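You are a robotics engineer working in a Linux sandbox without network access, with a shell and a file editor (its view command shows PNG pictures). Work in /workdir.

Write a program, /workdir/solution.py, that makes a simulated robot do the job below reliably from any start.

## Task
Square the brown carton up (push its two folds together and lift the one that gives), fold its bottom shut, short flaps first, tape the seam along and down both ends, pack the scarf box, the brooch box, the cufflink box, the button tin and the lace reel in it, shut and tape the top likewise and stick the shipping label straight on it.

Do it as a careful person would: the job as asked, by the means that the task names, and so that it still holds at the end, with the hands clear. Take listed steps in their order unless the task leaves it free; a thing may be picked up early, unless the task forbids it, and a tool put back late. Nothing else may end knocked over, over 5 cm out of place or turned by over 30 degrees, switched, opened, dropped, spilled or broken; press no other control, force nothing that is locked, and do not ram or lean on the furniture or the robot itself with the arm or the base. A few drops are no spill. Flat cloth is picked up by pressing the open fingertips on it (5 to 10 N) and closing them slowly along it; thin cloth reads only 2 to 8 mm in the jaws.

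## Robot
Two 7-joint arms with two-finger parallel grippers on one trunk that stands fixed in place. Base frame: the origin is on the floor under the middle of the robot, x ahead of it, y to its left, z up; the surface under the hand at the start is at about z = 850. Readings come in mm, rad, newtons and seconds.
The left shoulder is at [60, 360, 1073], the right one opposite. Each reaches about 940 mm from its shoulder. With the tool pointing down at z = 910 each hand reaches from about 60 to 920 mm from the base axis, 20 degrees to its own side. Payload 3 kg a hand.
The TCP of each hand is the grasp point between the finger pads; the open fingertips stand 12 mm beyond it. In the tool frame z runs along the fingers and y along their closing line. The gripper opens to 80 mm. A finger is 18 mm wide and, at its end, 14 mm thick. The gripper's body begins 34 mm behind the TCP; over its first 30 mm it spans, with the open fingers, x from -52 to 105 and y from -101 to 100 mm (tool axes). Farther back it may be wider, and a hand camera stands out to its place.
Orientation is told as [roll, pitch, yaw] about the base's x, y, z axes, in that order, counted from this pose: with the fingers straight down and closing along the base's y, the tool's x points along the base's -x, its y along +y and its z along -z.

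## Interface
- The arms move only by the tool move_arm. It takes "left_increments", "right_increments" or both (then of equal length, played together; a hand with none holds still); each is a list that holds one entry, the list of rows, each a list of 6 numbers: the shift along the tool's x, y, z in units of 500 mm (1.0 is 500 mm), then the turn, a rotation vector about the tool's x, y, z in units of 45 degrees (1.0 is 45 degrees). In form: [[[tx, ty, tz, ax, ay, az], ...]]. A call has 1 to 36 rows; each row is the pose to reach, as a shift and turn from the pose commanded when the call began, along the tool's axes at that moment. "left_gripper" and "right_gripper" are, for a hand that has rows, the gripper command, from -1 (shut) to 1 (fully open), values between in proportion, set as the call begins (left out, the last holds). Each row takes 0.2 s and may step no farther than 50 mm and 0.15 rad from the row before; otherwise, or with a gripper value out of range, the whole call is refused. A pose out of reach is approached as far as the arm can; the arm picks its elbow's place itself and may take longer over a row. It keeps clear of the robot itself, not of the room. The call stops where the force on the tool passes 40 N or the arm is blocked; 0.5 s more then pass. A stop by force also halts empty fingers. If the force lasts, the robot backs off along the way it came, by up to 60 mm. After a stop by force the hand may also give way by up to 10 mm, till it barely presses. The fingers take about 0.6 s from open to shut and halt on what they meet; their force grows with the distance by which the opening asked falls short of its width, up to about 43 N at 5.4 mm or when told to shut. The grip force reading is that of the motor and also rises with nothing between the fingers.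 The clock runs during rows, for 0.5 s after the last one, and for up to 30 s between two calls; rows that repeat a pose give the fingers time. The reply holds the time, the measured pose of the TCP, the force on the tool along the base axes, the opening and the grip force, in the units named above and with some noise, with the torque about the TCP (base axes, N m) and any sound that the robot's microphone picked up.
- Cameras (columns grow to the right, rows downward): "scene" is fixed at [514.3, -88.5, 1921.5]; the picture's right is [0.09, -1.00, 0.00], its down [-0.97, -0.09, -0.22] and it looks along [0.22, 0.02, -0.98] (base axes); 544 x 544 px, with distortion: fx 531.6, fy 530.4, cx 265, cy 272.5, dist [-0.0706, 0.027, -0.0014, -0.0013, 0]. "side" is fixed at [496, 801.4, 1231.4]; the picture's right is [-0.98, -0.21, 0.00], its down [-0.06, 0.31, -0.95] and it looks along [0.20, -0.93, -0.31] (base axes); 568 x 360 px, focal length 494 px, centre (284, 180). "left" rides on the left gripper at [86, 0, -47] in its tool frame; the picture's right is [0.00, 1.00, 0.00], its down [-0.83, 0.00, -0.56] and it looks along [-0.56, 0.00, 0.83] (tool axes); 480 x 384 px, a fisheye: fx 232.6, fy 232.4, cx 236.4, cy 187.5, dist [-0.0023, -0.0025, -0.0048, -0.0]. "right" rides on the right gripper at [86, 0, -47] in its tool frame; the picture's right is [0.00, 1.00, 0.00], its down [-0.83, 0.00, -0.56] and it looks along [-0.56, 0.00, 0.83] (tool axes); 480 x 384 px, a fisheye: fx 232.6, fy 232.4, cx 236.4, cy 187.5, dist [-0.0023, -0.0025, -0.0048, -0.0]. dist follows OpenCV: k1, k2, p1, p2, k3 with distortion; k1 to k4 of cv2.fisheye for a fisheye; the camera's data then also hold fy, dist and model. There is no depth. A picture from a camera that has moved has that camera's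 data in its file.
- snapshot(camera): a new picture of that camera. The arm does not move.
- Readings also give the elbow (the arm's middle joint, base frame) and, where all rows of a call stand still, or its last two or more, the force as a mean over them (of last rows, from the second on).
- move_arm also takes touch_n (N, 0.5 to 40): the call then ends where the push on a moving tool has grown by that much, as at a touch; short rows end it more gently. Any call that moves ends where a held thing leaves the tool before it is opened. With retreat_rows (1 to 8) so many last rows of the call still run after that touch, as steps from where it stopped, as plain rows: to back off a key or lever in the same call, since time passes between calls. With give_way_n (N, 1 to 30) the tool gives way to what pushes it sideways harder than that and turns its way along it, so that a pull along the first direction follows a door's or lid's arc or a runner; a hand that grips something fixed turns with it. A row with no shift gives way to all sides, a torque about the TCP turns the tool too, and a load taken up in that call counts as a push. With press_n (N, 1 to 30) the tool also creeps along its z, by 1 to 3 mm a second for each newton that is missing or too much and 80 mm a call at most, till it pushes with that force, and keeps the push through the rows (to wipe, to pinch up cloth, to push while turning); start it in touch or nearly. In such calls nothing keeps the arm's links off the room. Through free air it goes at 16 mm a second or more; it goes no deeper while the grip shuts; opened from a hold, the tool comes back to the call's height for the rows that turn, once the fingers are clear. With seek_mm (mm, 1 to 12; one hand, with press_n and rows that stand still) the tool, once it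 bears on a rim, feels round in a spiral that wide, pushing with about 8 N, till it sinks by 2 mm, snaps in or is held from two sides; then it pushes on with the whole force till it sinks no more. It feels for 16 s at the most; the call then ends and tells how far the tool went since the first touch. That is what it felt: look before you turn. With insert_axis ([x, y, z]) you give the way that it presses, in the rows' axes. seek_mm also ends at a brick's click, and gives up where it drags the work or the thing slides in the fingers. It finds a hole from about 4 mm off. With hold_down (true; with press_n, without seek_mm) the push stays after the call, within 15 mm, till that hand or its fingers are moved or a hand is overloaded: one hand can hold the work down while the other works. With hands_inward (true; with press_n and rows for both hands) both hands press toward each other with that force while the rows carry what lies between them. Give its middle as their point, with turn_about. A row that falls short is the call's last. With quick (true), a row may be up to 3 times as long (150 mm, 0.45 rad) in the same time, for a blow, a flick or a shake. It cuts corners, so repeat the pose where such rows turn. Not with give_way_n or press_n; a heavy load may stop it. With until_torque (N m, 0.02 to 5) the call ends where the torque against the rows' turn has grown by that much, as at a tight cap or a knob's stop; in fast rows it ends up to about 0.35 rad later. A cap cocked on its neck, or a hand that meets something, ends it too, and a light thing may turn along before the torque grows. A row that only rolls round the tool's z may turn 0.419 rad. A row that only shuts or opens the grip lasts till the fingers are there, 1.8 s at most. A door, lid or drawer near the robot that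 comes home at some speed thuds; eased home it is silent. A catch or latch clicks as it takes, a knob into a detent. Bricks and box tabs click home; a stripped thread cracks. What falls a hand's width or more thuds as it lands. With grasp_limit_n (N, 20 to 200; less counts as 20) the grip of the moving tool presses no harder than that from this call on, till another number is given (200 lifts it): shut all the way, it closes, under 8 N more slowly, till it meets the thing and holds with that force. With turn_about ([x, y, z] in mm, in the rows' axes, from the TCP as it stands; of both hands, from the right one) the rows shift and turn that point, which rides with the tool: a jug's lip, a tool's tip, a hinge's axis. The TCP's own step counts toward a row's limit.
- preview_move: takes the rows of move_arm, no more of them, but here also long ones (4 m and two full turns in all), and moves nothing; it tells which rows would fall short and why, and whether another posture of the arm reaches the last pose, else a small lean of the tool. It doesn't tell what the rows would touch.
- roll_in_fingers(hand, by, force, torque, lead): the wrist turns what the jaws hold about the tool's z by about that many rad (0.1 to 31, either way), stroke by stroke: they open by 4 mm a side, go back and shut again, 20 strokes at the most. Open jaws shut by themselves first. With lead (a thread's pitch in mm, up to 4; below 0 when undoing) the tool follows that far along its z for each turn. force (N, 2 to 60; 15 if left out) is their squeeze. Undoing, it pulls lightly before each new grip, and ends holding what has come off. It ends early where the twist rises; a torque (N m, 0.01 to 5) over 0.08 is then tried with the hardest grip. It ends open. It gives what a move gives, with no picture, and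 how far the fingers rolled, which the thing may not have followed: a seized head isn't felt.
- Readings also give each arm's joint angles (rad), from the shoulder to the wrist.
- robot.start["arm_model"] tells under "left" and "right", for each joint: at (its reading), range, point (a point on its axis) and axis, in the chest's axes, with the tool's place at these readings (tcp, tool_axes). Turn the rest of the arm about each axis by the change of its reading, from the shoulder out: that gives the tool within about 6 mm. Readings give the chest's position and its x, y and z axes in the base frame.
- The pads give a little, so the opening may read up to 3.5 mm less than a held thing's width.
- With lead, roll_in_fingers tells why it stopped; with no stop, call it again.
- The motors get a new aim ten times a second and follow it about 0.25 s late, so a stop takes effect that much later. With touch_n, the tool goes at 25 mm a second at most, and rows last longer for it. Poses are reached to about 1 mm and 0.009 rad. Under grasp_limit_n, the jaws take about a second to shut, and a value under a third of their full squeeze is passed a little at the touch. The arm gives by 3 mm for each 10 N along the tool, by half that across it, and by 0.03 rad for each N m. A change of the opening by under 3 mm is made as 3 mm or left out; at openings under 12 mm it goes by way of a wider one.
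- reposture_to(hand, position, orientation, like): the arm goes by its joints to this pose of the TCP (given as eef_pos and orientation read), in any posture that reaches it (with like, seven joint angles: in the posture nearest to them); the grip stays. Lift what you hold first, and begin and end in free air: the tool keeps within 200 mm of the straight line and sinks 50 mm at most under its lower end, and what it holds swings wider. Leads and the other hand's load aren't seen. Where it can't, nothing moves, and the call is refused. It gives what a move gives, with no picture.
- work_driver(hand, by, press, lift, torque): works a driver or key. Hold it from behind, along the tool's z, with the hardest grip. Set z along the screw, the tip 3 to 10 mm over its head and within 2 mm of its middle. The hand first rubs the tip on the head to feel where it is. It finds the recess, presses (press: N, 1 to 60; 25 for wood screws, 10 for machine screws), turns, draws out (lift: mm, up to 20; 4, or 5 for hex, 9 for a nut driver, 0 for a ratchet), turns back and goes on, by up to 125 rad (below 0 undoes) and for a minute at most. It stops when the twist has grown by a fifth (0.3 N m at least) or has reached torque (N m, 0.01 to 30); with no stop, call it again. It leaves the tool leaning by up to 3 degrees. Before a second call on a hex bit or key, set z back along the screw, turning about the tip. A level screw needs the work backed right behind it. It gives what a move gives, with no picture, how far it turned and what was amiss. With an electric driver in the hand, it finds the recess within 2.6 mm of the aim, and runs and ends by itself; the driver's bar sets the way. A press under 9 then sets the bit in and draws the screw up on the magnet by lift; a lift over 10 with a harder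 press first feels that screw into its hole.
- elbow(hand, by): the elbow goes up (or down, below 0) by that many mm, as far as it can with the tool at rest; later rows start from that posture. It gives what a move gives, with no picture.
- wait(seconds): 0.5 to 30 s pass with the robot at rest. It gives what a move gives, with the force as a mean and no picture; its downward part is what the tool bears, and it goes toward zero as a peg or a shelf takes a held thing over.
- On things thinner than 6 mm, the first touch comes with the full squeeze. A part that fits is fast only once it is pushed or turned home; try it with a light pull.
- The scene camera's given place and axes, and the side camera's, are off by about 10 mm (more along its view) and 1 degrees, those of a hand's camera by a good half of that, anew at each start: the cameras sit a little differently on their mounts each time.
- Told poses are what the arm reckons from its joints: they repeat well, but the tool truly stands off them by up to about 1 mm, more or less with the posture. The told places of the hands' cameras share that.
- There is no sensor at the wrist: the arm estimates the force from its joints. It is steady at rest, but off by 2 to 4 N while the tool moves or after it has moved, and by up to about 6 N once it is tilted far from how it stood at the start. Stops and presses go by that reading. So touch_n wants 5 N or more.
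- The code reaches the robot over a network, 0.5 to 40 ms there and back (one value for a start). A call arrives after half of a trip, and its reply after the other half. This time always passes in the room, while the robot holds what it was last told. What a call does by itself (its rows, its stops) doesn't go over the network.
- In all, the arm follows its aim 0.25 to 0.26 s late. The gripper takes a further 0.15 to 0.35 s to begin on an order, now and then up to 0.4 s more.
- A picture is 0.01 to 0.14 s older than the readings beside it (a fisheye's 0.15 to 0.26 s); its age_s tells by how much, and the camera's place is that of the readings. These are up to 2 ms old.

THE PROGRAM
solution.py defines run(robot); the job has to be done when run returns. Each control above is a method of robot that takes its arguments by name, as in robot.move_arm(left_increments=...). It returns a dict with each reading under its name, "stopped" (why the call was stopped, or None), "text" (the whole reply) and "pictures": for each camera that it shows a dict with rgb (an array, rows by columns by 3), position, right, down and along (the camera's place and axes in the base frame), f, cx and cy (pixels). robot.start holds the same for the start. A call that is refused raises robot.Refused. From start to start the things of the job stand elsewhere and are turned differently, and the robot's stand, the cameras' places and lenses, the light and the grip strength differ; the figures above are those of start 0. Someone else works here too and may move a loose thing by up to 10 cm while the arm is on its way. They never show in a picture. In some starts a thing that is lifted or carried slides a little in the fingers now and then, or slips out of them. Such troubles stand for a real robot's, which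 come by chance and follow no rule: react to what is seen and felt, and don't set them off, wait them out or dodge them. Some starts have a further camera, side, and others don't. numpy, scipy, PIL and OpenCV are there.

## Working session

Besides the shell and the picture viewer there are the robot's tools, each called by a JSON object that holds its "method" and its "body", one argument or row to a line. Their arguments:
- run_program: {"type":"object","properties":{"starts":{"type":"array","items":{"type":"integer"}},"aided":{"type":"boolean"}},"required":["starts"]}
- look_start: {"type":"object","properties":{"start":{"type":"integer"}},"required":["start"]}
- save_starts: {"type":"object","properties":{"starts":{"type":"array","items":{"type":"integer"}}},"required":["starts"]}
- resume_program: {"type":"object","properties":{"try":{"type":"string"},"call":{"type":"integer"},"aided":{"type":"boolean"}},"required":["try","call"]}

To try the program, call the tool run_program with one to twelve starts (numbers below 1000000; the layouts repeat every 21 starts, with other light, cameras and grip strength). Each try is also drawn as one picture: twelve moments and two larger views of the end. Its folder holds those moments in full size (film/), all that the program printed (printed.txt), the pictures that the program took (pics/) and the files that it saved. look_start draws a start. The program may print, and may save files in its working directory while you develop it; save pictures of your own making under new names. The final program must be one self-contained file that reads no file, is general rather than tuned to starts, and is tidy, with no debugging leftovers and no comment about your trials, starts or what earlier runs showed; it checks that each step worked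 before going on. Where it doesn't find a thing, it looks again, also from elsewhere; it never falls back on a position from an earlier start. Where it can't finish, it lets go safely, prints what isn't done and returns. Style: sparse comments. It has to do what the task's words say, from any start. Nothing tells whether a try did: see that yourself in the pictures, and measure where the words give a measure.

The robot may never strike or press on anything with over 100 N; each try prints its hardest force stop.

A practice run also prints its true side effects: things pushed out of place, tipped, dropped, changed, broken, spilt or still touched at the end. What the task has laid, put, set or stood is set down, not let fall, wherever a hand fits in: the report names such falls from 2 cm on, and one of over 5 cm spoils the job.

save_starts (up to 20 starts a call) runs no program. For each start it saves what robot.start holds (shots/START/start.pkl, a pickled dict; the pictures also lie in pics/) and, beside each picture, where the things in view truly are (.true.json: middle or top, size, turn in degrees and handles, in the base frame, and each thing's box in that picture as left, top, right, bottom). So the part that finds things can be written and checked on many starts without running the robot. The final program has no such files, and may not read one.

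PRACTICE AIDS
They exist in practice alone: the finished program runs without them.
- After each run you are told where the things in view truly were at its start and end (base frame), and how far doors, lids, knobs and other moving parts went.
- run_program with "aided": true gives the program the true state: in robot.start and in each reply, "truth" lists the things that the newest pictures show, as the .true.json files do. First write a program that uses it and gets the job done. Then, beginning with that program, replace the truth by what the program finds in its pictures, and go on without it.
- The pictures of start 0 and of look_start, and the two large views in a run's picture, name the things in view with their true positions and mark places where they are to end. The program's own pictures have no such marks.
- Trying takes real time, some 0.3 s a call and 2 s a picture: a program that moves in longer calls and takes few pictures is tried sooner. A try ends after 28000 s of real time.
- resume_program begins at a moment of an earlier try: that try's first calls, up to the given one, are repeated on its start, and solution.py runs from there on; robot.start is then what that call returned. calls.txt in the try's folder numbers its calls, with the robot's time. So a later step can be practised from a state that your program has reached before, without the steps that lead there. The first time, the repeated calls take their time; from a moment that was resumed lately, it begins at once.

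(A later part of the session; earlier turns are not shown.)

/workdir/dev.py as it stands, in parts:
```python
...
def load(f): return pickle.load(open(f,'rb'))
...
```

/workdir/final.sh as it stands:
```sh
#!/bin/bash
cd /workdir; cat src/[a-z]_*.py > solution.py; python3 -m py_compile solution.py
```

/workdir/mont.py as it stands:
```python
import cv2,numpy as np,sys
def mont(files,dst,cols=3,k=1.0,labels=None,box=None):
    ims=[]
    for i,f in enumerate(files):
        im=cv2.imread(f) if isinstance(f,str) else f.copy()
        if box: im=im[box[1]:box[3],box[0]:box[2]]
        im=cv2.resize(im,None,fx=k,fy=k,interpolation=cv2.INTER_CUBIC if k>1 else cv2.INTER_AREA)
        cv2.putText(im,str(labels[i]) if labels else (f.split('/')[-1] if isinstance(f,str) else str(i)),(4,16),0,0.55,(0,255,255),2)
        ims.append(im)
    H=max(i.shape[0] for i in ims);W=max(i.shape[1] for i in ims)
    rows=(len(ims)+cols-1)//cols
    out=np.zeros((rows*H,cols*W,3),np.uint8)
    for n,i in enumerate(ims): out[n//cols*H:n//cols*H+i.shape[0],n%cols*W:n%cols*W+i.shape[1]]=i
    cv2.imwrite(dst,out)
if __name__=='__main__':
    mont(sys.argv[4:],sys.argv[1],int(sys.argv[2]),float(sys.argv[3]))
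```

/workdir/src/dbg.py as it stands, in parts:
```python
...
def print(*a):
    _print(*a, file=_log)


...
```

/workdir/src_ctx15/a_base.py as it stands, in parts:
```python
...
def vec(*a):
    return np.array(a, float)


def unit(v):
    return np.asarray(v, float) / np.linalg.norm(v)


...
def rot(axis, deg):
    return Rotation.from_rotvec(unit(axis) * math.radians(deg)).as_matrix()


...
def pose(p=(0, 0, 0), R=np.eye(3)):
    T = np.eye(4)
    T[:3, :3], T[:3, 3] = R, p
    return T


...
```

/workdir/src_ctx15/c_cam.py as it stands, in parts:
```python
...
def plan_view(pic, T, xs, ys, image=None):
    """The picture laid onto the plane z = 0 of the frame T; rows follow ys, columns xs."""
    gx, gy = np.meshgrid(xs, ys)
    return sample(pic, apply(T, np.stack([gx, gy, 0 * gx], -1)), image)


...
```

View /workdir/v/a.png

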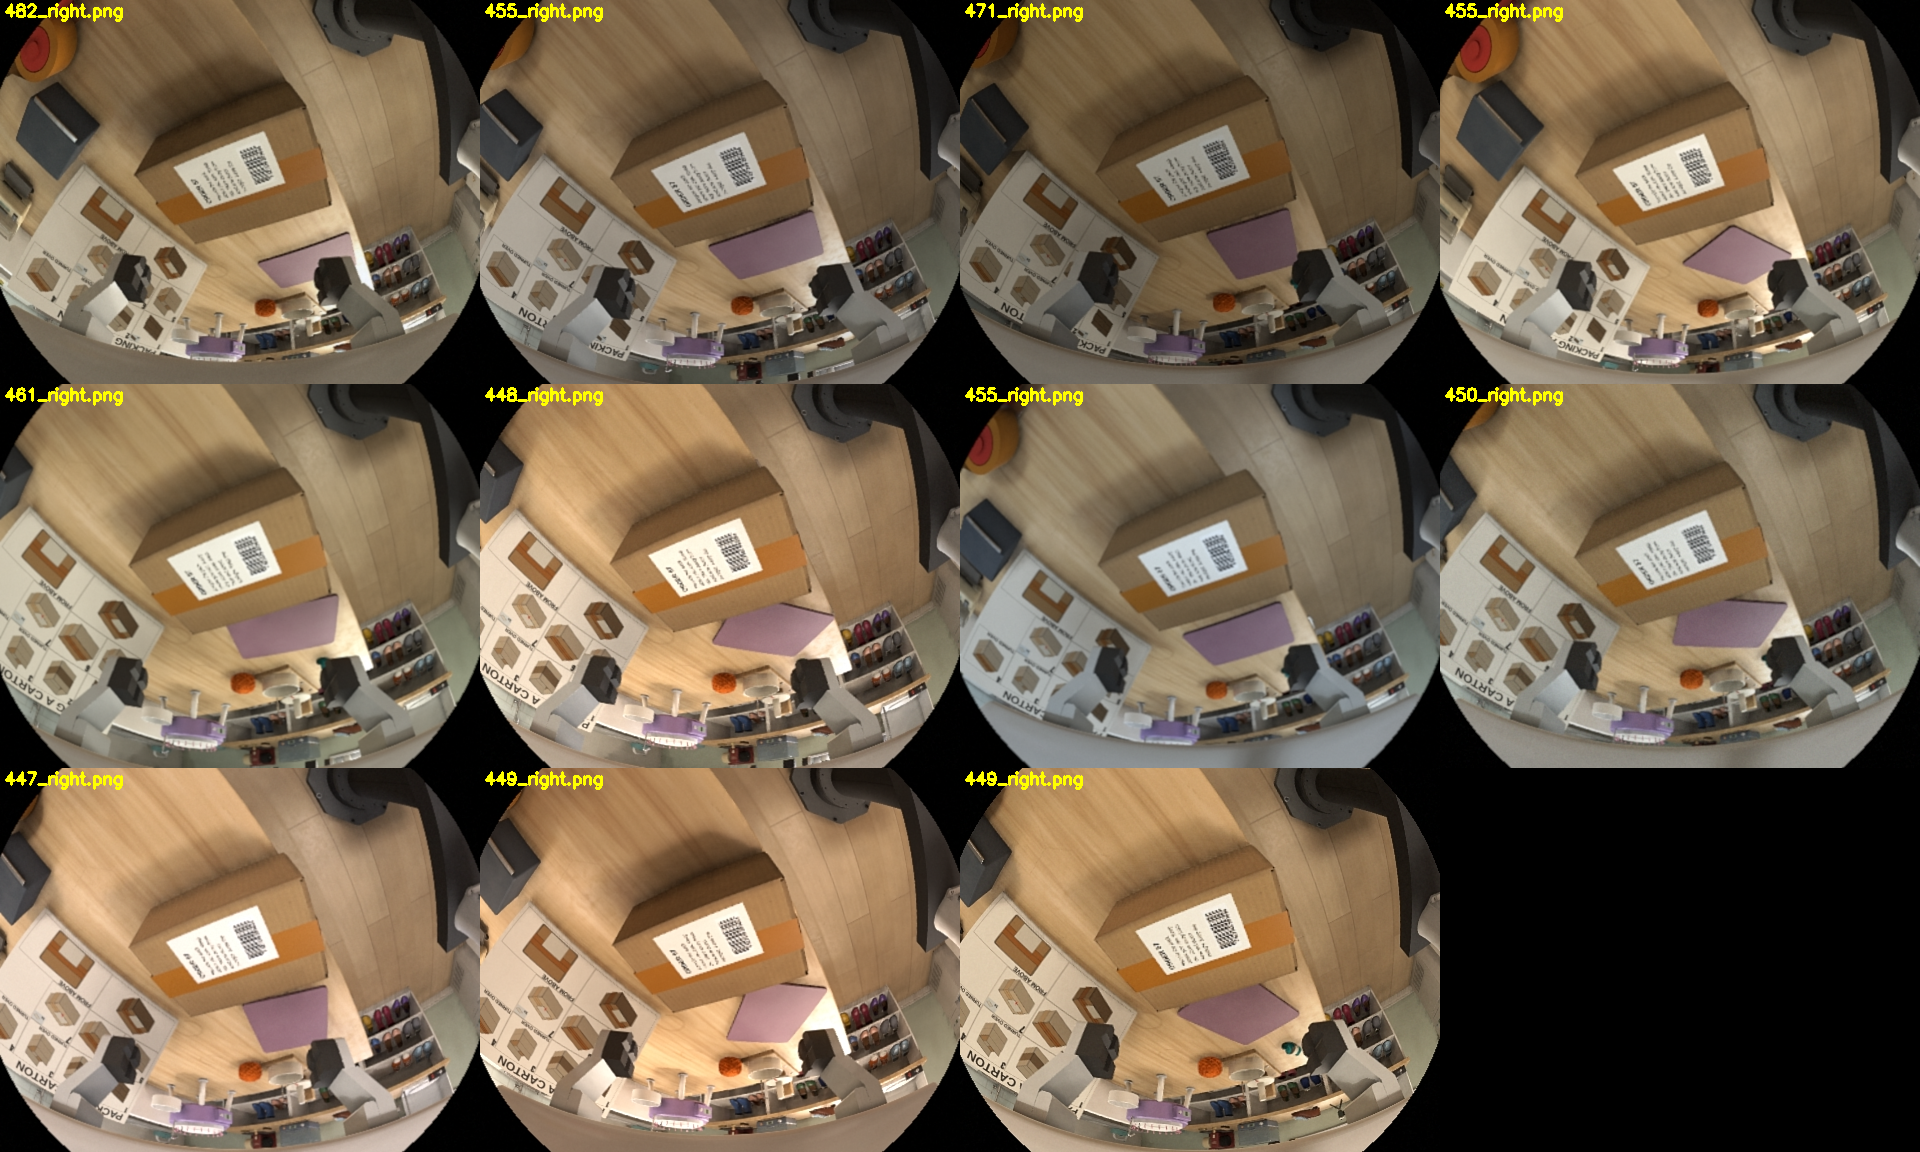

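```bash
cd /workdir && python3 - <<'EOF'
import glob,json,cv2,numpy as np
exec(open("dev.py").read())
d="runs/081_start62/pics/"
f=sorted(glob.glob(d+"*_right.png"))[-1]
print(open(f[:-3]+"json").read()[:600])
im=cv2.imread("runs/081_start62/film/"+sorted(__import__('os').listdir("runs/081_start62/film"))[-1]); print(im.shape, sorted(__import__('os').listdir("runs/081_start62/film")))
EOF
```

```text
{"position": [558.2, -196.2, 1172.4], "right": [-0.82, 0.5723, -0.0016], "down": [0.4349, 0.6249, 0.6484], "along": [0.3721, 0.531, -0.7613], "f": 232.6, "cx": 236.4, "cy": 187.5, "fy": 232.4, "dist": [-0.0023, -0.0025, -0.0048, -0.0], "model": "fisheye", "age_s": 0.171}
(400, 640, 3) ['00_0s.png', '01_46s.png', '02_77s.png', '03_116s.png', '04_147s.png', '05_207s.png', '06_263s.png', '07_367s.png', '08_458s.png', '09_636s.png', '10_743s.png', '11_854s.png']
```

```bash
cd /workdir && python3 - <<'EOF'
import glob,json,cv2,numpy as np
exec(open("dev.py").read())
d="runs/081_start62/pics/"
best=None
for f in sorted(glob.glob(d+"*.png")):
    j=json.load(open(f[:-3]+"json"))
    p=np.array(j["position"]); 
    dist=np.linalg.norm(p-[960,-80,850])
    c=np.dot(unit(np.array([960,-80,850])-p),j["along"])
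    if c>0.8: print(f[-14:],round(dist),round(c,2), p)
EOF
```

```text
/000_right.png 575 0.94 [ 522.8 -190.1 1206.5]
/000_scene.png 1220 0.98 [ 398.5   15.5 1928.6]
s/000_side.png 1551 0.99 [-132.8 -978.  1486.3]
s/006_left.png 583 0.82 [ 565.   170.  1198.7]
/007_right.png 551 0.86 [ 576.7 -271.4 1197.2]
s/009_left.png 606 0.88 [ 598.   315.8 1133. ]
s/012_left.png 539 0.84 [ 548.8  199.4 1058.2]
/013_right.png 478 0.82 [ 560.1 -240.9 1057.1]
/017_right.png 558 0.89 [ 603.  -397.7 1138.2]
/020_right.png 483 0.81 [ 619.4 -280.5 1127.6]
/028_right.png 502 0.87 [ 565.3 -153.4 1151.3]
/036_right.png 502 0.87 [ 565.8 -153.7 1151.8]
s/051_left.png 504 0.85 [ 689.1  203.5 1167.1]
/053_right.png 575 0.94 [ 510.4 -128.5 1205.2]
s/074_left.png 644 0.9 [ 475.9   48.9 1254. ]
/075_right.png 719 0.93 [ 382.9 -226.6 1253.5]
/136_right.png 575 0.89 [ 560.  -195.3 1246. ]
/154_right.png 575 0.89 [ 559.  -194.  1245.9]
/204_right.png 566 0.88 [ 574.7 -199.5 1246.8]
/205_right.png 566 0.88 [ 574.7 -199.6 1246.8]
s/226_left.png 610 0.92 [ 505.6   96.4 1217.3]
/227_right.png 646 0.92 [ 437.1 -177.  1217.3]
s/312_left.png 433 0.81 [ 633.7 -133.3 1129.2]
/364_right.png 528 0.87 [ 559.3 -195.5 1173.2]
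/381_right.png 529 0.87 [ 556.9 -195.3 1173.3]
/429_right.png 530 0.86 [ 557.1 -197.4 1173.2]
/430_right.png 530 0.86 [ 557.1 -197.5 1173.2]
/434_right.png 538 0.94 [ 726.3 -505.  1082. ]
/461_right.png 528 0.86 [ 558.2 -196.2 1172.4]
```

```bash
cd /workdir && python3 - <<'EOF'
import glob,json,cv2,numpy as np
exec(open("dev.py").read())
d="runs/081_start62/pics/"
ims=[]
for n in ("434_right","461_right","013_right"):
    j=json.load(open(d+n+".json")); j={k:(np.array(v) if isinstance(v,list) else v) for k,v in j.items()}
    j["rgb"]=cv2.imread(d+n+".png")[:,:,::-1].copy()
    T=pose(vec(960,-80,851),rot(Z,-90))
    im=plan_view(j,T,np.arange(-260,260,0.7),np.arange(220,-220,-0.7))
    ims.append(np.clip(im,0,255).astype(np.uint8)[:,:,::-1])
cv2.imwrite("v/a.png",np.hstack(ims[:2]))
EOF
```

```text
(no output)
```

View /workdir/v/a.png

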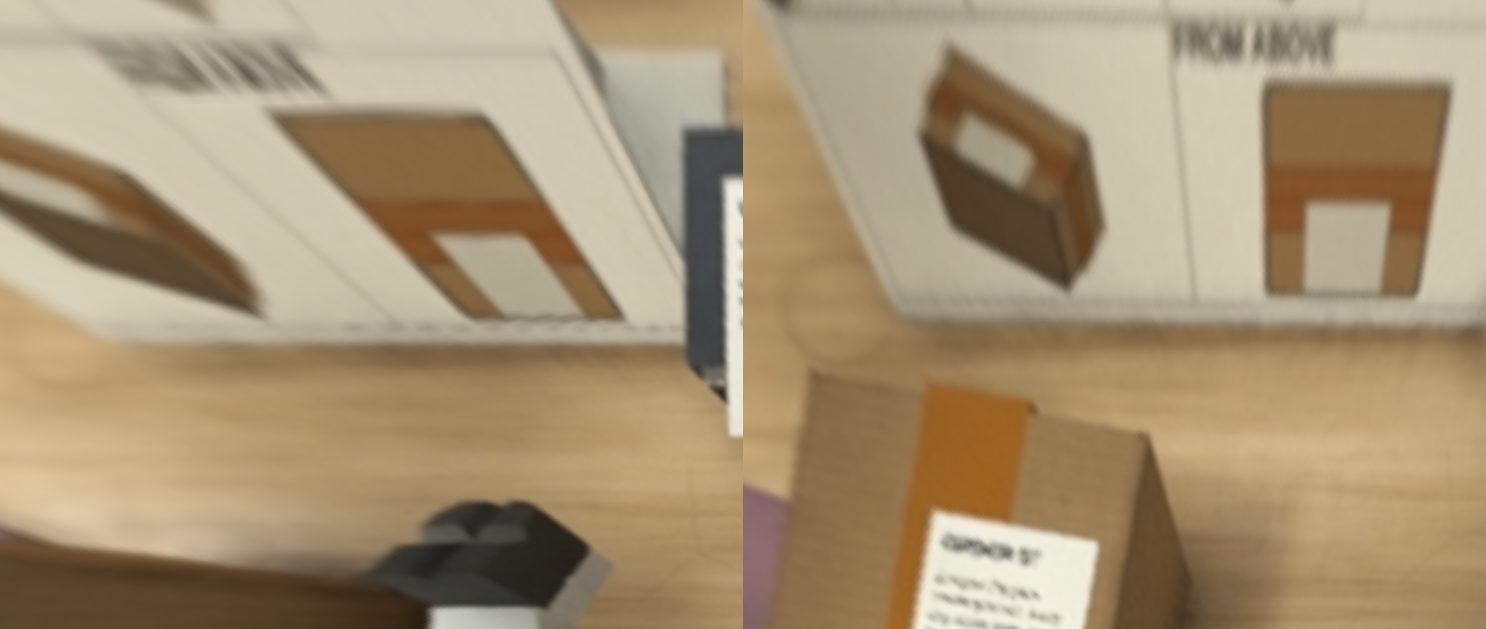

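```bash
cd /workdir && cat src/b_kin.py src/c_cam.py src/d_cal.py src/e_fit.py
```

```text
class Chain:
    """Kinematics of one arm in the base frame."""

    def __init__(self, start, hand):
        model = start["arm_model"][hand]
        chest = pose(start["chest position"], np.array(start["chest axes"]).T)
        self.zero = np.array(model["at"])
        self.low, self.high = np.array(model["range"]).T
        self.low[3] = max(self.low[3], 0.47)
        self.points = apply(chest, model["point"])
        self.axes = np.array([chest[:3, :3] @ unit(a) for a in model["axis"]])
        axes = Rotation.from_matrix(np.array(model["tool_axes"]).T).as_matrix()
        self.tool = chest @ pose(model["tcp"], axes)

    def forward(self, q):
        T, points, axes = np.eye(4), [], []
        for p, a, angle in zip(self.points, self.axes, q - self.zero):
            points.append(apply(T, p))
            axes.append(T[:3, :3] @ a)
            R = cv2.Rodrigues(a * angle)[0]
            T = T @ pose(p - R @ p, R)
        return T @ self.tool, np.array(points), np.array(axes)

    def solve(self, goal, q, margin=0.05, rounds=60, held=()):
        """Joint angles near q for a pose, and how far (mm) they miss it."""
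        q = np.array(q, float)
        low, high = self.low + margin, self.high - margin
        for _ in range(rounds):
            T, points, axes = self.forward(q)
            error = np.r_[goal[:3, 3] - T[:3, 3], 300 * cv2.Rodrigues(goal[:3, :3] @ T[:3, :3].T)[0].ravel()]
            miss = np.linalg.norm(error)
            if miss < 0.3:
                break
            J = np.vstack([np.cross(axes, T[:3, 3] - points).T, 300 * axes.T])
            J[:, list(held)] = 0
            for _ in range(2):
                dq = J.T @ np.linalg.solve(J @ J.T + 100 * np.eye(6), error)
                J[:, ((q <= low) & (dq < 0)) | ((q >= high) & (dq > 0))] = 0
            q = np.clip(q + dq * min(1, 0.3 / (np.abs(dq).max() + 1e-9)), low, high)
        return q, miss

    def elbow_out(self, goal, shoulder=0.0):
        tries = [self.solve(goal, (shoulder, 0.3, 0.3, 1.8, 0, 1.2, roll), held=[0]) for roll in (-0.8, -2.8, 1.2)]
        return min(tries, key=lambda t: round(t[1] / 5))[0]


def camera_axes(pic):
    return Rotation.from_matrix(np.column_stack([pic["right"], pic["down"], pic["along"]])).as_matrix()


def project(pic, pts):
    """Pixels of base-frame points."""
    c = (np.asarray(pts, float) - pic["position"]) @ camera_axes(pic)
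    x, y, z = c[..., 0], c[..., 1], c[..., 2]
    k = pic.get("dist", np.zeros(5))
    if pic.get("model") == "fisheye":
        r = np.hypot(x, y) + 1e-9
        t = np.minimum(np.arctan2(r, z), 1.45)
        s = t * (1 + k[0] * t**2 + k[1] * t**4 + k[2] * t**6 + k[3] * t**8) / r
        u, v = x * s, y * s
    else:
        z = np.maximum(z, 1)
        x, y = np.clip(x / z, -1.2, 1.2), np.clip(y / z, -1.2, 1.2)
        r = x * x + y * y
        s = 1 + k[0] * r + k[1] * r**2 + k[4] * r**3
        u = x * s + 2 * k[2] * x * y + k[3] * (r + 2 * x * x)
        v = y * s + k[2] * (r + 2 * y * y) + 2 * k[3] * x * y
    return np.stack([pic["cx"] + pic["f"] * u, pic["cy"] + pic.get("fy", pic["f"]) * v], -1)


def rays(pic, px):
    """Unit base-frame directions through pixels."""
    px = np.asarray(px, float)
    K = np.array([[pic["f"], 0, pic["cx"]], [0, pic.get("fy", pic["f"]), pic["cy"]], [0, 0, 1]])
    k = np.asarray(pic.get("dist", np.zeros(5)), float)
    undo = cv2.fisheye.undistortPoints if pic.get("model") == "fisheye" else cv2.undistortPoints
    n = undo(px.reshape(-1, 1, 2), K, k).reshape(-1, 2)
    d = np.column_stack([n, np.ones(len(n))]) @ camera_axes(pic).T
    return (d / np.linalg.norm(d, axis=1, keepdims=True)).reshape(*px.shape[:-1], 3)


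def sample(pic, pts, image=None):
    px = project(pic, pts).astype(np.float32)
    return cv2.remap(pic["rgb"] if image is None else image, px[..., 0], px[..., 1], cv2.INTER_LINEAR)


def plan_view(pic, T, xs, ys, image=None):
    """The picture laid onto the plane z = 0 of the frame T; rows follow ys, columns xs."""
    gx, gy = np.meshgrid(xs, ys)
    return sample(pic, apply(T, np.stack([gx, gy, 0 * gx], -1)), image)


def viewing(target, distance, heading, dip):
    """The hand whose camera looks at the target from that distance."""
    level = vec(cos(heading), sin(heading), 0)
    z = level * cos(dip + 34) - Z * sin(dip + 34)
    R = aim(z, -level * sin(dip + 34) - Z * cos(dip + 34))
    return pose(target - distance * (level * cos(dip) - Z * sin(dip)) - R @ CAMERA, R)


PADS = np.array([(0, -44.9, 3.9), (0, 44.9, 3.9)])


def clear_view(px):
    """Which pixels of a hand camera show neither its own gripper nor the rim of the lens."""
    u, v = px[..., 0] - 238, px[..., 1]
    return (np.hypot(u, v - 190) < 236) & (v > 2) & (v < 318) & ((v < 246) | (np.abs(u) > 165))


def mounted(pic, mount):
    """The picture with its camera's place corrected by a shift (mm) and a turn (degrees) in its own axes."""
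    R = camera_axes(pic)
    right, down, along = (R @ cv2.Rodrigues(np.radians(mount[3:]))[0]).T
    return {**pic, "position": pic["position"] + R @ mount[:3], "right": right, "down": down, "along": along}


def find_pads(pics):
    """Pixels of the two open finger pads: what stays black in all pictures."""
    bright = cv2.GaussianBlur(np.max([pic["rgb"].max(2) for pic in pics], 0), (0, 0), 0.7).astype(float)
    pads = []
    for left in (85, 245):
        part = bright[205:335, left:left + 150]
        dark = np.percentile(part, 1.5)
        _, _, stats, middles = cv2.connectedComponentsWithStats((part < 0.6 * dark + 0.4 * np.median(part)).astype(np.uint8))
        pads.append(middles[1 + stats[1:, 4].argmax()] + (left, 205))
    return np.array(pads)


def calibrate(pics, hand):
    """Finds how a hand camera sits on its mount, from features that it sees in several pictures and from the pads.

    The hand's pose is that of the last picture."""
    pads, seen = apply(hand, PADS), find_pads(pics)
    sift, found = cv2.SIFT_create(1500, contrastThreshold=0.012), []
    for pic in pics:
        keys, marks = sift.detectAndCompute(cv2.cvtColor(pic["rgb"], cv2.COLOR_RGB2GRAY), None)
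        px = np.array([k.pt for k in keys]) - 0.25
        use = clear_view(px) | ((np.abs(px[:, 0] - 238) < 60) & (px[:, 1] < 325))
        marks = np.sqrt(marks[use] / marks[use].sum(1, keepdims=True))
        found.append((rays(pic, px[use]) @ camera_axes(pic), marks))

    def skew(mount, i, j, a, b):
        """How far, in pixels, two rays pass each other."""
        p, q = mounted(pics[i], mount), mounted(pics[j], mount)
        a, b, base = a @ camera_axes(p).T, b @ camera_axes(q).T, q["position"] - p["position"]
        n, m = np.cross(base, a), np.cross(base, b)
        return p["f"] * (n * b).sum(-1) / np.sqrt((n * n).sum(-1) + (m * m).sum(-1))

    def errors(mount):
        off = (project(mounted(pics[-1], mount), pads) - seen).ravel()
        return np.concatenate([skew(mount, *pair) for pair in pairs] + [np.tile(off / 3, 30), mount / np.repeat((20, 2), 3)])

    mount = np.zeros(6)
    for gate, scale in ((22, 3), (4, 0.6)):
        pairs = []
        for i, j in itertools.combinations(range(len(pics)), 2):
            (a, marks), (b, others) = found[i], found[j]
            distance = np.sqrt(np.maximum(2 - 2 * marks @ others.T, 0))
            distance[np.abs(skew(mount, i, j, a[:, None], b[None])) > gate] = 1
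            best = distance.argmin(1)
            first, second = np.partition(distance, 1, axis=1)[:, :2].T
            good = (first < 0.42) & (first < 0.8 * second) & (distance.argmin(0)[best] == np.arange(len(a)))
            pairs.append((i, j, a[good], b[best[good]]))
        mount = least_squares(errors, mount, loss="cauchy", f_scale=scale).x
    return mount


BINS = 12


def block(T, xs, ys, zs):
    """A box given by its extents in the frame T, as its own frame and half sizes."""
    span = np.array([xs, ys, zs], float)
    return T @ pose(span.mean(1)), np.abs(span[:, 1] - span[:, 0]) / 2


def hand_blocks(T, width):
    half = width / 2
    return [block(T, (-23, 23), (-104, 104), (-100, -31)), block(T, (-55, -20), (-19, 19), (-85, -40)),
            block(T, (-46, 46), (-46, 46), (-300, -100)),
            block(T, (-12, 12), (half - 2, half + 28), (-34, 15)), block(T, (-12, 12), (2 - half, -half - 28), (-34, 15))]


def hand_points(poses, width):
    parts = [((-20, 20), (-100, 100), (-100, -34)), ((-52, -30), (-17, 17), (-82, -42)), ((76, 110), (-17, 17), (-80, -45)),
             ((-38, 38), (-38, 38), (-230, -105)),
             ((-9, 9), (-width / 2 - 16, -width / 2), (-34, 12)), ((-9, 9), (width / 2, width / 2 + 16), (-34, 12))]
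    grids = [np.meshgrid(*[np.linspace(a, b, round((b - a) / 16) + 2) for a, b in part]) for part in parts]
    cloud = np.vstack([np.stack(grid, -1).reshape(-1, 3) for grid in grids])
    return np.vstack([apply(T, cloud) for T in poses])


def clearance(points, blocks):
    """How near the points come to the boxes; below zero inside."""
    gaps = [np.abs(apply(inv(F), points)) - half for F, half in blocks]
    return min(((np.linalg.norm(np.maximum(g, 0), axis=1) + np.minimum(g.max(1), 0)).min() for g in gaps), default=math.inf)


def hidden(eye, points, blocks, slack=0.0):
    """Which points a box stands in front of."""
    out = np.zeros(points.shape[:-1], bool)
    for T, half in blocks:
        start, way = apply(inv(T), eye), (points - eye) @ T[:3, :3] + 1e-9
        a, b = (-half + slack - start) / way, (half - slack - start) / way
        enter, leave = np.minimum(a, b).max(-1), np.maximum(a, b).min(-1)
        out |= (enter < leave) & (leave > 0) & (enter < 1)
    return out


def outline(corners, closed=True, step=9.0):
    """Points along a chain of corners, each with the direction of its edge."""
    corners = np.asarray(corners, float)
    parts = []
    for a, b in zip(corners, np.roll(corners, -1, 0) if closed else corners[1:]):
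        n = max(1, round(np.linalg.norm(b - a) / step))
        parts.append(np.c_[a + np.outer((np.arange(n) + 0.5) / n, b - a), np.tile(unit(b - a), (n, 1))])
    return np.vstack(parts)


def rectangle(xs, ys, z, step=9.0):
    return outline([(xs[0], ys[0], z), (xs[1], ys[0], z), (xs[1], ys[1], z), (xs[0], ys[1], z)], step=step)


def circle(x, y, z, radius, count=28):
    a = np.arange(count) * 2 * math.pi / count
    return np.c_[x + radius * np.cos(a), y + radius * np.sin(a), z + 0 * a, -np.sin(a), np.cos(a), 0 * a]


def carried(T, edges):
    return np.c_[apply(T, edges[:, :3]), edges[:, 3:] @ T[:3, :3].T]


def on_table(x, y, yaw):
    return pose(vec(x, y, TABLE), rot(Z, yaw))


class View:
    """A picture with how well an edge of each direction fits each of its pixels."""

    def __init__(self, pic, blocks):
        self.pic, self.blocks, self.maps = pic, blocks, {}
        image = cv2.GaussianBlur(np.log(pic["rgb"].astype(np.float32) + 12), (0, 0), 0.8)
        gx, gy = (cv2.Scharr(image, -1, *d) / 32 for d in ((1, 0), (0, 1)))
        xx, xy, yy = ((a * b).sum(2) for a, b in ((gx, gx), (gx, gy), (gy, gy)))
        local = cv2.GaussianBlur(cv2.dilate(np.sqrt(xx + yy), np.ones((5, 5))), (0, 0), 1.5)
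        rows, columns = np.indices(xx.shape)
        lens = np.hypot(columns - pic["cx"], rows - pic["cy"]) < 232
        self.sharp = []
        for k in range(BINS):
            c, s = cos(180 * k / BINS), sin(180 * k / BINS)
            along, across = xx * c * c + 2 * xy * c * s + yy * s * s, xx * s * s - 2 * xy * c * s + yy * c * c
            self.sharp.append(lens * np.maximum(np.sqrt(np.abs(across)) - 1.5 * np.sqrt(np.abs(along)), 0) / (local + 0.035))

    def scores(self, points, directions, blur):
        if blur not in self.maps:
            wide = np.ones((2 * blur + 1,) * 2)
            self.maps[blur] = np.vstack([cv2.GaussianBlur(cv2.dilate(m, wide), (0, 0), 0.6 * blur) if blur else m for m in self.sharp])
        height = len(self.sharp[0])
        px = project(self.pic, points)
        d = project(self.pic, points + directions) - px
        k = np.round(np.arctan2(d[..., 1], d[..., 0]) * BINS / math.pi) % BINS
        rows = np.where((px[..., 1] > 1) & (px[..., 1] < height - 2), px[..., 1] + k * height, -9)
        return cv2.remap(self.maps[blur], px[..., 0].astype(np.float32), rows.astype(np.float32), cv2.INTER_LINEAR)

    def sees(self, points, blocks=()):
        px, eye = project(self.pic, points), self.pic["position"]
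        inside = (np.hypot(px[..., 0] - self.pic["cx"], px[..., 1] - self.pic["cy"]) < 230) & (px[..., 1] > 2) & (px[..., 1] < 380)
        return inside & ~hidden(eye, points, self.blocks) & ~hidden(eye, points, blocks, 0.6)


def fit(views, model, place, spread, shape=(), play=()):
    """Lays a model's edges on the pictures. It stands on the table at place (x, y, yaw), give or take the spread (mm, degrees);
    the angles of its shape may differ by their play. Returns place, shape and how well the edges fit, from 0 to 1."""
    place, shape, reach = np.array(place, float), np.array(shape, float), vec(*np.broadcast_to(spread[0], 2), spread[1])
    low, high = shape - play, shape + play
    size = np.linalg.norm(model(*shape)[0][:, :2], axis=1).max()
    scale = np.mean([np.linalg.norm(v.pic["position"] - vec(*place[:2], TABLE + 60)) / v.pic["f"] for v in views])

    def seen(angles):
        T, (edges, blocks) = on_table(*place), model(*angles)
        return [np.flatnonzero(v.sees(apply(T, edges[:, :3]), [(T @ F, half) for F, half in blocks])) for v in views]

    def rate(places, angles, shown, blur):
        edges, total = model(*angles)[0], np.zeros(len(places))
        c, s = np.cos(np.radians(places[:, 2:])), np.sin(np.radians(places[:, 2:]))
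        for view, use in zip(views, shown):
            if len(use):
                x, y, z, dx, dy, dz = edges[use].T
                points = np.stack([places[:, :1] + c * x - s * y, places[:, 1:2] + s * x + c * y, TABLE + z + 0 * c], -1)
                total += view.scores(points, np.stack([c * dx - s * dy, s * dx + c * dy, dz + 0 * c], -1), blur).sum(1)
        return total

    def variants(i, by, count):
        angles = np.unique(np.clip(shape[i] + by * np.arange(-count, count + 1), low[i], high[i]))
        return [np.where(np.arange(len(shape)) == i, a, shape) for a in angles]

    first = step = max(4.0, min(9.0, reach[0] / 6))
    while step > 0.3:
        blur, shown, steps = round(0.55 * step / scale - 0.2), seen(shape), vec(step, step, math.degrees(step / size))
        axes = [p + d * np.arange(-round(r / d), round(r / d) + 1) for p, r, d in zip(place, reach, steps)]
        places = np.stack(np.meshgrid(*axes), -1).reshape(-1, 3)
        shapes = variants(0, 0.6 * step, math.ceil(play[0] / 0.6 / step) if step == first else 2) if len(shape) else [shape]
        thin = 1 + len(shapes) * len(places) * sum(map(len, shown)) // 8000000
        parts = np.array_split(places, len(places) // 3000 + 1)
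        rates = np.array([np.concatenate([rate(part, a, [use[::thin] for use in shown], blur) for part in parts]) for a in shapes])
        i, j = np.unravel_index(rates.argmax(), rates.shape)
        shape, place = shapes[i], places[j]
        shown = seen(shape)
        for i in range(1, len(shape)):
            options = variants(i, 0.8 * step, math.ceil(play[i] / 0.8 / step) if step > 1.4 else 4)
            shape = max(options, key=lambda a: rate(place[None], a, shown, blur)[0])
        reach, step = (1.5 if step == first else 1) * steps * (reach > 0), step / 2
    shown = seen(shape)
    return place, shape, rate(place[None], shape, shown, 0)[0] / max(sum(map(len, shown)), len(model(*shape)[0]) / 5)
```

```bash
cd /workdir && cat src/m_steps.py; ./final.sh; python3 - <<'EOF'
import ast,re
s=open('/workdir/solution.py').read(); t=ast.parse(s)
names=[n.name for n in ast.walk(t) if isinstance(n,(ast.FunctionDef,ast.ClassDef))]+[x.id for n in t.body if isinstance(n,ast.Assign) for x in ast.walk(n.targets[0]) if isinstance(x,ast.Name)]
print([n for n in names if len(re.findall(r'\b'+n+r'\b',s))<2], max(map(len,s.split('\n'))), len(s.split('\n')))
EOF
```

```text
# With its shoulder turned so far the left elbow stands wide, and the wrist stays bent while it works on the flaps.
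WIDE = -0.4


def leaning(point, out, tilt, camera=1, corner=TIP):
    """A hand leaning towards `out`, its camera on that side (1) or opposite (-1), `corner` at the point."""
    R = aim(-Z * cos(tilt) - out * sin(tilt), camera * (out * cos(tilt) - Z * sin(tilt)))
    return pose(point - R @ corner, R)


def on_card(A, *hands):
    return all(1.5 < A.width(h) < 6 for h in hands)


def locate(A, hand, what, poses, find, least):
    """Looks from one pose after the other until the finder, whose last result is its score, is sure."""
    for T in poses:
        here = A.cmd[hand]
        *found, score = find([A.look(hand, [shifted(here, max(0, T[2, 3] - 40 - here[2, 3]) * Z), T], grip=80)])
        if score > least:
            return found[0] if len(found) == 1 else found
    raise Failed(f"{what} isn't to be seen")


def slide_flat(A, now, goal, edge):
    """Drags the flat carton to its place, turning it near the table's edge where there is room."""
    hand, middle = pose(vec(100, 0, 22), aim(-Z, -Y)), pose(75 * X)
    free = vec(min(edge + 115, now[0, 3] + 20), (goal @ middle)[1, 3], TABLE)
    way = [pose(free, T[:3, :3]) @ inv(middle) for T in (now, goal)] if gap(now, goal)[1] > 0.15 else []
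    A.go("right", [shifted(now @ hand, 50 * Z), shifted(now @ hand, 12 * Z)], grip=80)
    if A.go("right", shifted(now @ hand, -6 * Z), step=4, touch_n=6):
        hand[2, 3] += A.at("right")[2, 3] - (now @ hand)[2, 3] - 3
        A.go("right", [T @ hand for T in (now, *way, goal)], step=8, turn=0.03, hold=1)
    A.go("right", shifted(A.cmd["right"], 60 * Z))


def square_up(A, F, offset):
    """Pushes the two folds together and lifts the right one; the offset raises the fingertip that has to sit in it."""
    o, u = F[:3, 3], F[:3, 0]

    def left(s, h, tilt=7):
        return leaning(o + s * u + h * Z, -u, tilt, 1, vec(-9, 0, 12))

    def right(s, h, tilt=20):
        return leaning(o + s * u + h * Z, u, tilt, -1, vec(9, 0, 12))

    A.move([left(-150, 180), left(-122, 70)], [right(250, 180), right(272, 70)], grips={"left": 0, "right": 0})
    with contextlib.suppress(Failed):
        A.move(left(-119, 20, 5), right(269, 24, 16), step=12)
        up = bool(A.move(left(-118, 3.5, 5), right(268, 7.4 + offset, 16), step=3, hold=1, touch_n=12))
        A.move(left(-106, 3.5 + up, 5), right(248, 7.4 + offset + up, 16), step=2, hold=2)
        A.go("right", [right(98 + 150 * cos(a) + a / 5, 2.5 + 150 * sin(a), 14 + a / 3) for a in (6, 12, 20)], step=3)
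        angles = (30, 45, 60, 75, 90, 106)
        lefts = [left(-110 - max(0, 36 - 59 * cos(a) / sin(a)), 12 if a > 70 else 4) for a in angles]
        rights = [right(110 + 146 * cos(a), CARD + 146 * sin(a), min(40, a)) for a in angles]
        A.move(lefts, rights, step=6, turn=0.06, hold=4)
        A.move(lefts[:1:-1], rights[:1:-1], step=8)
    A.move([left(-115, 12), left(-135, 40), left(-160, 270)],
           [right(215, 140, 40), right(250, 170, 40), right(280, 280)], step=15, hold=2)


def stand_up(A, F, shear, B):
    """Takes the lying tube by its upper bottom flap and stands it with that flap on the left."""
    u, v = F[:3, 0], F[:3, 1]
    # Any lower, and the upright gripper would meet the table.
    height = max(110, 1.5 * CARD + SHORT * sin(shear))
    T = pose(apply(F, vec(SHORT * cos(shear), -WALL / 2 - 60, height)), aim(v, -u))
    A.go("left", shifted(A.cmd["left"], vec(-120, 0, 30)), grip=76)
    A.reposture("left", shifted(T, 220 * Z - 70 * v), like=[1.6, 0.7, -0.7, 1.9, -1.8, 0.9, 1.1])
    A.go("left", [shifted(T, -70 * v), T], step=20, hold=1)
    A.grip("left", 0)
    require(on_card(A, "left"), "the fingers missed the carton's flap")
    end = B @ pose(vec(0, (SHORT + CARD) / 2, RIM_DOWN + 60), DOWN)
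    yaw = math.degrees(rotvec(end[:3, :3] @ (rot(-u, 90) @ T[:3, :3]).T)[2])
    way = [shifted(T, 60 * Z), shifted(T, 120 * Z)]
    for t in np.linspace(0, 1, 9)[1:]:
        R = rot(Z, yaw * t**1.5) @ rot(-u, 90 * min(1, 1.3 * t)) @ T[:3, :3]
        p = T[:3, 3] + t * (end - T)[:3, 3]
        way.append(pose(vec(p[0], p[1], B[2, 3] + np.interp(t, (0, 0.25, 0.7, 1), (270, 330, 310, 265))), R))
    A.go("left", way + [shifted(end, 15 * Z)], step=25, turn=0.11)
    A.go("left", end, step=6, hold=1)


def on_flap(B, rim, out, angle, radius, along=0.0):
    """Point and normal on the outside of the flap on the side `out` (carton axes), folded inwards by the angle."""
    hinge = out * vec(LONG, SHORT, 0) / 2 + (rim - SUNK * abs(out[0])) * Z + along * np.cross(Z, out)
    normal = out * cos(angle) + Z * sin(angle)
    return apply(B, hinge + radius * (Z * cos(angle) - out * sin(angle)) + CARD * normal), B[:3, :3] @ normal


def pushing(B, rim, out, angle, radius, R, along=0.0):
    """Fingertips with axes R rolling on a flap without slip; the jaws are shut if they close across the crease."""
    across = B[:3, :3] @ out @ R
    k = int(abs(across[1]) > abs(across[0]))
    corner = -(9, 14)[k] * np.sign(on_flap(B, rim, out, angle, 0)[1] @ R[:, k])
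    point = on_flap(B, rim, out, angle, radius - corner * np.sign(across[k]), along)[0]
    return pose(point - R @ (TIP + corner * np.eye(3)[k]), R)


def flap_grip(B, rim, side, x, angle, shear=90.0, radius=60.0, pitch=0.0):
    hinge = vec(x, SHORT / 2, rim) + (side < 0) * vec(-SHORT * cos(shear), -SHORT * sin(shear), 0)
    return B @ turned(pose(hinge + vec(0, side * CARD / 2, radius), rot(Y, -pitch) @ DOWN), hinge, X, side * angle)


def by_flaps(A, rim, xs, plan, **options):
    """Moves both hands on their long flaps through (carton frame, left angle, right angle)."""
    pairs = [(flap_grip(T, rim, 1, xs[0], a), flap_grip(T, rim, -1, xs[1], b)) for T, a, b in plan]
    A.move(*zip(*pairs), step=20, turn=0.1, **options)


def splay_top(A, B, goal):
    xs = 0, -70
    B, _ = take_flaps(A, B, RIM_UP, xs)
    up = shifted(goal, 100 * Z)
    by_flaps(A, RIM_UP, xs, [(B, -15, -15), (shifted(B, 20 * Z), -30, -30), (up, -50, -55), (up, -70, -80), (up, -85, -105)], hold=2)
    by_flaps(A, RIM_UP, xs, [(up, -65, -80), (up, -42, -50), (shifted(goal, 10 * Z), -42, -50), (goal, -42, -50)], hold=1)
    A.grip("left", 40)
    A.go("left", [flap_grip(goal, RIM_UP, 1, 0, -42, radius=105),
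                  shifted(flap_grip(goal, RIM_UP, 1, 0, -30, radius=130), 20 * Z)], step=20)


def release(A, hand, B, rim, x):
    side = 1 if hand == "left" else -1
    A.grip(hand, 40)
    A.go(hand, flap_grip(B, rim, side, x - 25, -36, radius=105), step=15)


def take_flaps(A, B, rim, xs, shear=90.0):
    """Looks at the open carton and takes both long flaps. Returns its frame and shear."""
    for hand, side, x in zip(HANDS, (1, -1), xs):
        T = flap_grip(B, rim, side, x, 0, shear)
        high = pose(vec(*(T[:2, 3] + side * 60 * B[:2, 1] - 80 * B[:2, 0]), TABLE + max(rim + 180, 320)), T[:3, :3])
        A.ready(hand, high, A.chain[hand].elbow_out(high, WIDE if hand == "left" else 0))
    A.move(A.cmd["left"], A.cmd["right"], grips={"left": 80, "right": 80}, hold=2)
    views = [A.look(h) for h in HANDS]
    seen, shape, score = find_carton(views, B, rim, (shear, 0, 0, 0, 0), (20, 12, 12, 12, 12), (25, 10))
    if score < 0.24:
        views += [A.look(h, shifted(A.cmd[h], vec(-50, 0, 40))) for h in HANDS]
        seen, shape, score = find_carton(views, B, rim, (shear, 0, 0, 0, 0), (25, 20, 20, 20, 20), (105, 25))
    require(score > 0.2, "the open carton isn't to be seen")
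    B = seen
    grips = [flap_grip(B, rim, side, x, 0, shape[0]) for side, x in zip((1, -1), xs)]
    A.move(*[shifted(T, 45 * Z) for T in grips], grips={"left": 60, "right": 60})
    A.move(*grips, step=15, hold=1)
    A.move(*grips, grips={"left": 0, "right": 0}, hold=3)
    require(on_card(A, *HANDS), "the fingers missed a long flap")
    return B, shape[0]


def set_square(A, B, goal, shear):
    x = -70
    A.grip("left", 50)
    A.go("left", shifted(A.cmd["left"], 50 * Z))
    overshear(A, *take_flaps(A, B, RIM_DOWN, (0, x), shear), goal, x)


def overshear(A, B, shear, goal, x):
    plan = [(-15, shear)] + [(-30, a) for a in np.linspace(shear, 144, 9)]
    pairs = [(flap_grip(B, RIM_DOWN, 1, 0, f), flap_grip(B, RIM_DOWN, -1, x, f, a)) for f, a in plan]
    A.move(*zip(*pairs), step=12, turn=0.08, hold=3)
    A.go("right", [flap_grip(B, RIM_DOWN, -1, x, -30, a) for a in (135, 125, 110, 100, 90)], step=12)
    frames = [shifted(B, 6 * Z), shifted(blend(B, goal, 0.5), 6 * Z), shifted(goal, 6 * Z), goal]
    by_flaps(A, RIM_DOWN, (0, x), [(T, -30, -30) for T in frames] + [(goal, a, a) for a in (-45, -58, -68)], hold=3)
    by_flaps(A, RIM_DOWN, (0, x), [(goal, a, a) for a in (-50, -33)])
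    release(A, "right", goal, RIM_DOWN, x)


def from_the_right(B, rim):
    return [viewing(apply(B, (rim - 10) * Z), 300, heading(B) + side, dip) for side, dip in ((65, 50), (45, 45), (80, 42))]


def watch(A, B, rim, shape, play, least=-90, what="the carton"):
    """Looks at the carton from its right side until it is seen with at least these angles. Returns its frame."""
    spreads = iter(((12, 6), (50, 15), (110, 30)))

    def find(views):
        seen, angles, score = find_carton(views, B, rim, shape, play, next(spreads))
        return seen, score * all(angles >= least)

    return locate(A, "right", what, from_the_right(B, rim), find, 0.29)


def sideways(B, pitch, lean=0.0):
    """Axes of the right hand with its jaws along the seam and its camera to the right."""
    return B[:3, :3] @ rot(X, -lean) @ aim(vec(sin(pitch), 0, -cos(pitch)), -Y)


# A push on a short flap skews the open tube and turns the flap towards the held wall. So it is pushed close to that wall, whose
# upright flap guides it in, and the finger drifts off the guide. Columns: angle, radius, y, pitch, lean, angle of the guide.
FAR = np.array([(-15, 53, 37, 22, -20, -5), (20, 54, 37, 16, -20, -4), (50, 54, 25, 6, -14, -2), (78, 54, 13, -2, -9, -1),
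                (102, 54, 13, -2, -8, -1), (112, 53, 13, -1, -6, -22), (128, 50, 13, 3, -2, -36)])
NEAR = np.array([(-25, 64, 22, 42, -20, -3), (30, 64, 22, 42, -20, -2), (65, 60, 18, 42, -12, 2), (90, 57, 17, 42, -5, 2),
                 (104, 56, 17, 40, -3, 0), (128, 50, 17, 24, 0, -24)])


def corner(B, rim, angle):
    return flap_grip(B, rim, 1, -102, angle, pitch=47)


def fold_short(A, B, rim, out, hold):
    table = FAR if out[0] > 0 else NEAR

    def both(angles):
        rows = [(a, *(np.interp(a, table[:, 0], column) for column in table.T[1:])) for a in angles]
        return ([hold(guide) for *_, guide in rows],
                [pushing(B, rim, out, a, radius, sideways(B, pitch, lean), out[0] * y) for a, radius, y, pitch, lean, _ in rows])

    (guide,), (first,) = both(table[:1, 0])
    start = shifted(first, (B[2, 3] + rim + 110 - first[2, 3]) * Z)
    A.go("right", [shifted(A.cmd["right"], (start - A.cmd["right"])[2, 3] * Z), shifted(start, -70 * B[:3, 1])], grip=0)
    A.move(guide, [start, first], step=20, turn=0.1)
    for a in ((0, 15), (30,), (45,), (60,), (75,), (85,), (95,), (102,), (112,), (128,)):
        A.move(*both(a), step=5, turn=0.08)
    A.move(hold(-26), both((112,))[1] + [shifted(both((100,))[1][0], 12 * Z), shifted(both((70,))[1][0], 30 * Z)], step=8)
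    A.go("right", [shifted(A.cmd["right"], 45 * Z), pose(apply(B, vec(20, -130, rim + 120)), sideways(B, 20))])


def regrip(A, way):
    A.grip("left", 40)
    A.go("left", way, step=20)
    A.grip("left", 0)
    require(on_card(A, "left"), "the fingers missed the left flap")


def fold_flaps(A, B, rim):
    ahead, side = B[:3, 0], B[:3, 1]

    def top(x, y, z):
        return apply(B, vec(x, y, rim + z))

    def press(x, z, pitch=0):
        return pose(top(x + middle, -60, z + 12), sideways(B, pitch, 5))

    def push(angle, lift=0):
        return shifted(pushing(B, rim, -Y, angle, 55, sideways(B, 0, -45), 40), lift * Z)

    def astride(angle, lift=0):
        point = on_flap(B, rim, Y, angle, 52, 85)[0] - 23 * side + lift * Z
        return leaning(point, -ahead, 38, corner=vec(9, 0, 12))

    A.go("right", [shifted(A.cmd["right"], 40 * Z), pose(top(20, -150, 130), sideways(B, 20))])
    for out, x, pitch in ((X, -88, 20), (-X, 50, 8)):
        hold = functools.partial(flap_grip, B, rim, 1, x, pitch=pitch)
        regrip(A, hold(-26))
        fold_short(A, B, rim, out, hold)
    A.set_elbow("left", 1160)
    regrip(A, [flap_grip(B, rim, 1, -96, -26, pitch=22), corner(B, rim, -26)])
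    A.go("left", corner(B, rim, -2), turn=0.08)
    seen = watch(A, B, rim, (88, 50, 50, -2, -33), (10, 35, 35, 6, 15), (0, 40, 40, -90, -90),
                 "the carton with its short flaps folded in")
    middle = (inv(B) @ seen)[0, 3]
    A.go("right", press(-18, 75, 15))
    A.go("right", press(-20, 55, 15))
    A.go("right", [press(-12, 42, 15), press(-3, 27, 15)], step=5)
    A.go("right", [press(2, 15, 5), press(2, 8)], step=5)
    A.go("right", press(1, -5), step=5)
    A.go("left", [corner(B, rim, 20), corner(B, rim, 42)], turn=0.08)
    A.go("right", [press(0, 80), pose(top(30, -150, 100), sideways(B, 0, -15)), shifted(push(-50, 40), -35 * side)], step=25)
    A.go("right", [shifted(push(-50), -20 * side), push(-50)], step=10)
    A.go("right", [push(a) for a in (-30, 0, 25, 50, 75, 93)], step=6, hold=1)
    A.go("left", corner(B, rim, 18), turn=0.08)
    A.grip("left", 46)
    A.go("left", astride(14), step=10)
    A.go("left", [astride(a) for a in (30, 50, 75, 94)], step=6, hold=1)
    A.go("right", [push(93, 20), shifted(push(93, 110), -100 * side)], step=20)
    return watch(A, seen, rim, (89, 90, 90, 90, 87), (3, 0, 0, 20, 20), 76, "the carton with its long flaps lying flat")


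def retake_top(A, B, goal):
    T = flap_grip(B, RIM_UP, 1, 0, -37)
    high = shifted(flap_grip(B, RIM_UP, 1, 0, 0), vec(-40, 150, 160))
    A.ready("left", high, A.chain["left"].elbow_out(high, WIDE))
    A.go("left", [flap_grip(B, RIM_UP, 1, 0, -37, radius=130), T], step=25, grip=50)
    A.grip("left", 0, grasp_limit_n=200)
    require(on_card(A, "left"), "the fingers missed the left flap")
    by_flaps(A, RIM_UP, (0, -70), [(B, -30, -30), (blend(B, goal, 0.5), -30, -20), (goal, -30, -8), (goal, -30, -32)])
    release(A, "right", goal, RIM_UP, -70)
['run'] 140 1554
```

```bash
cd /workdir && ./final.sh && cp solution.py final_v2.py; grep -nE "open\(|pickle|truth|print\(" solution.py
```

```text
1551:        print("Stopped:", trouble)
1553:    print("Not done: " + ", ".join(left_to_do) if left_to_do else "The carton is packed, taped and labelled.")
```

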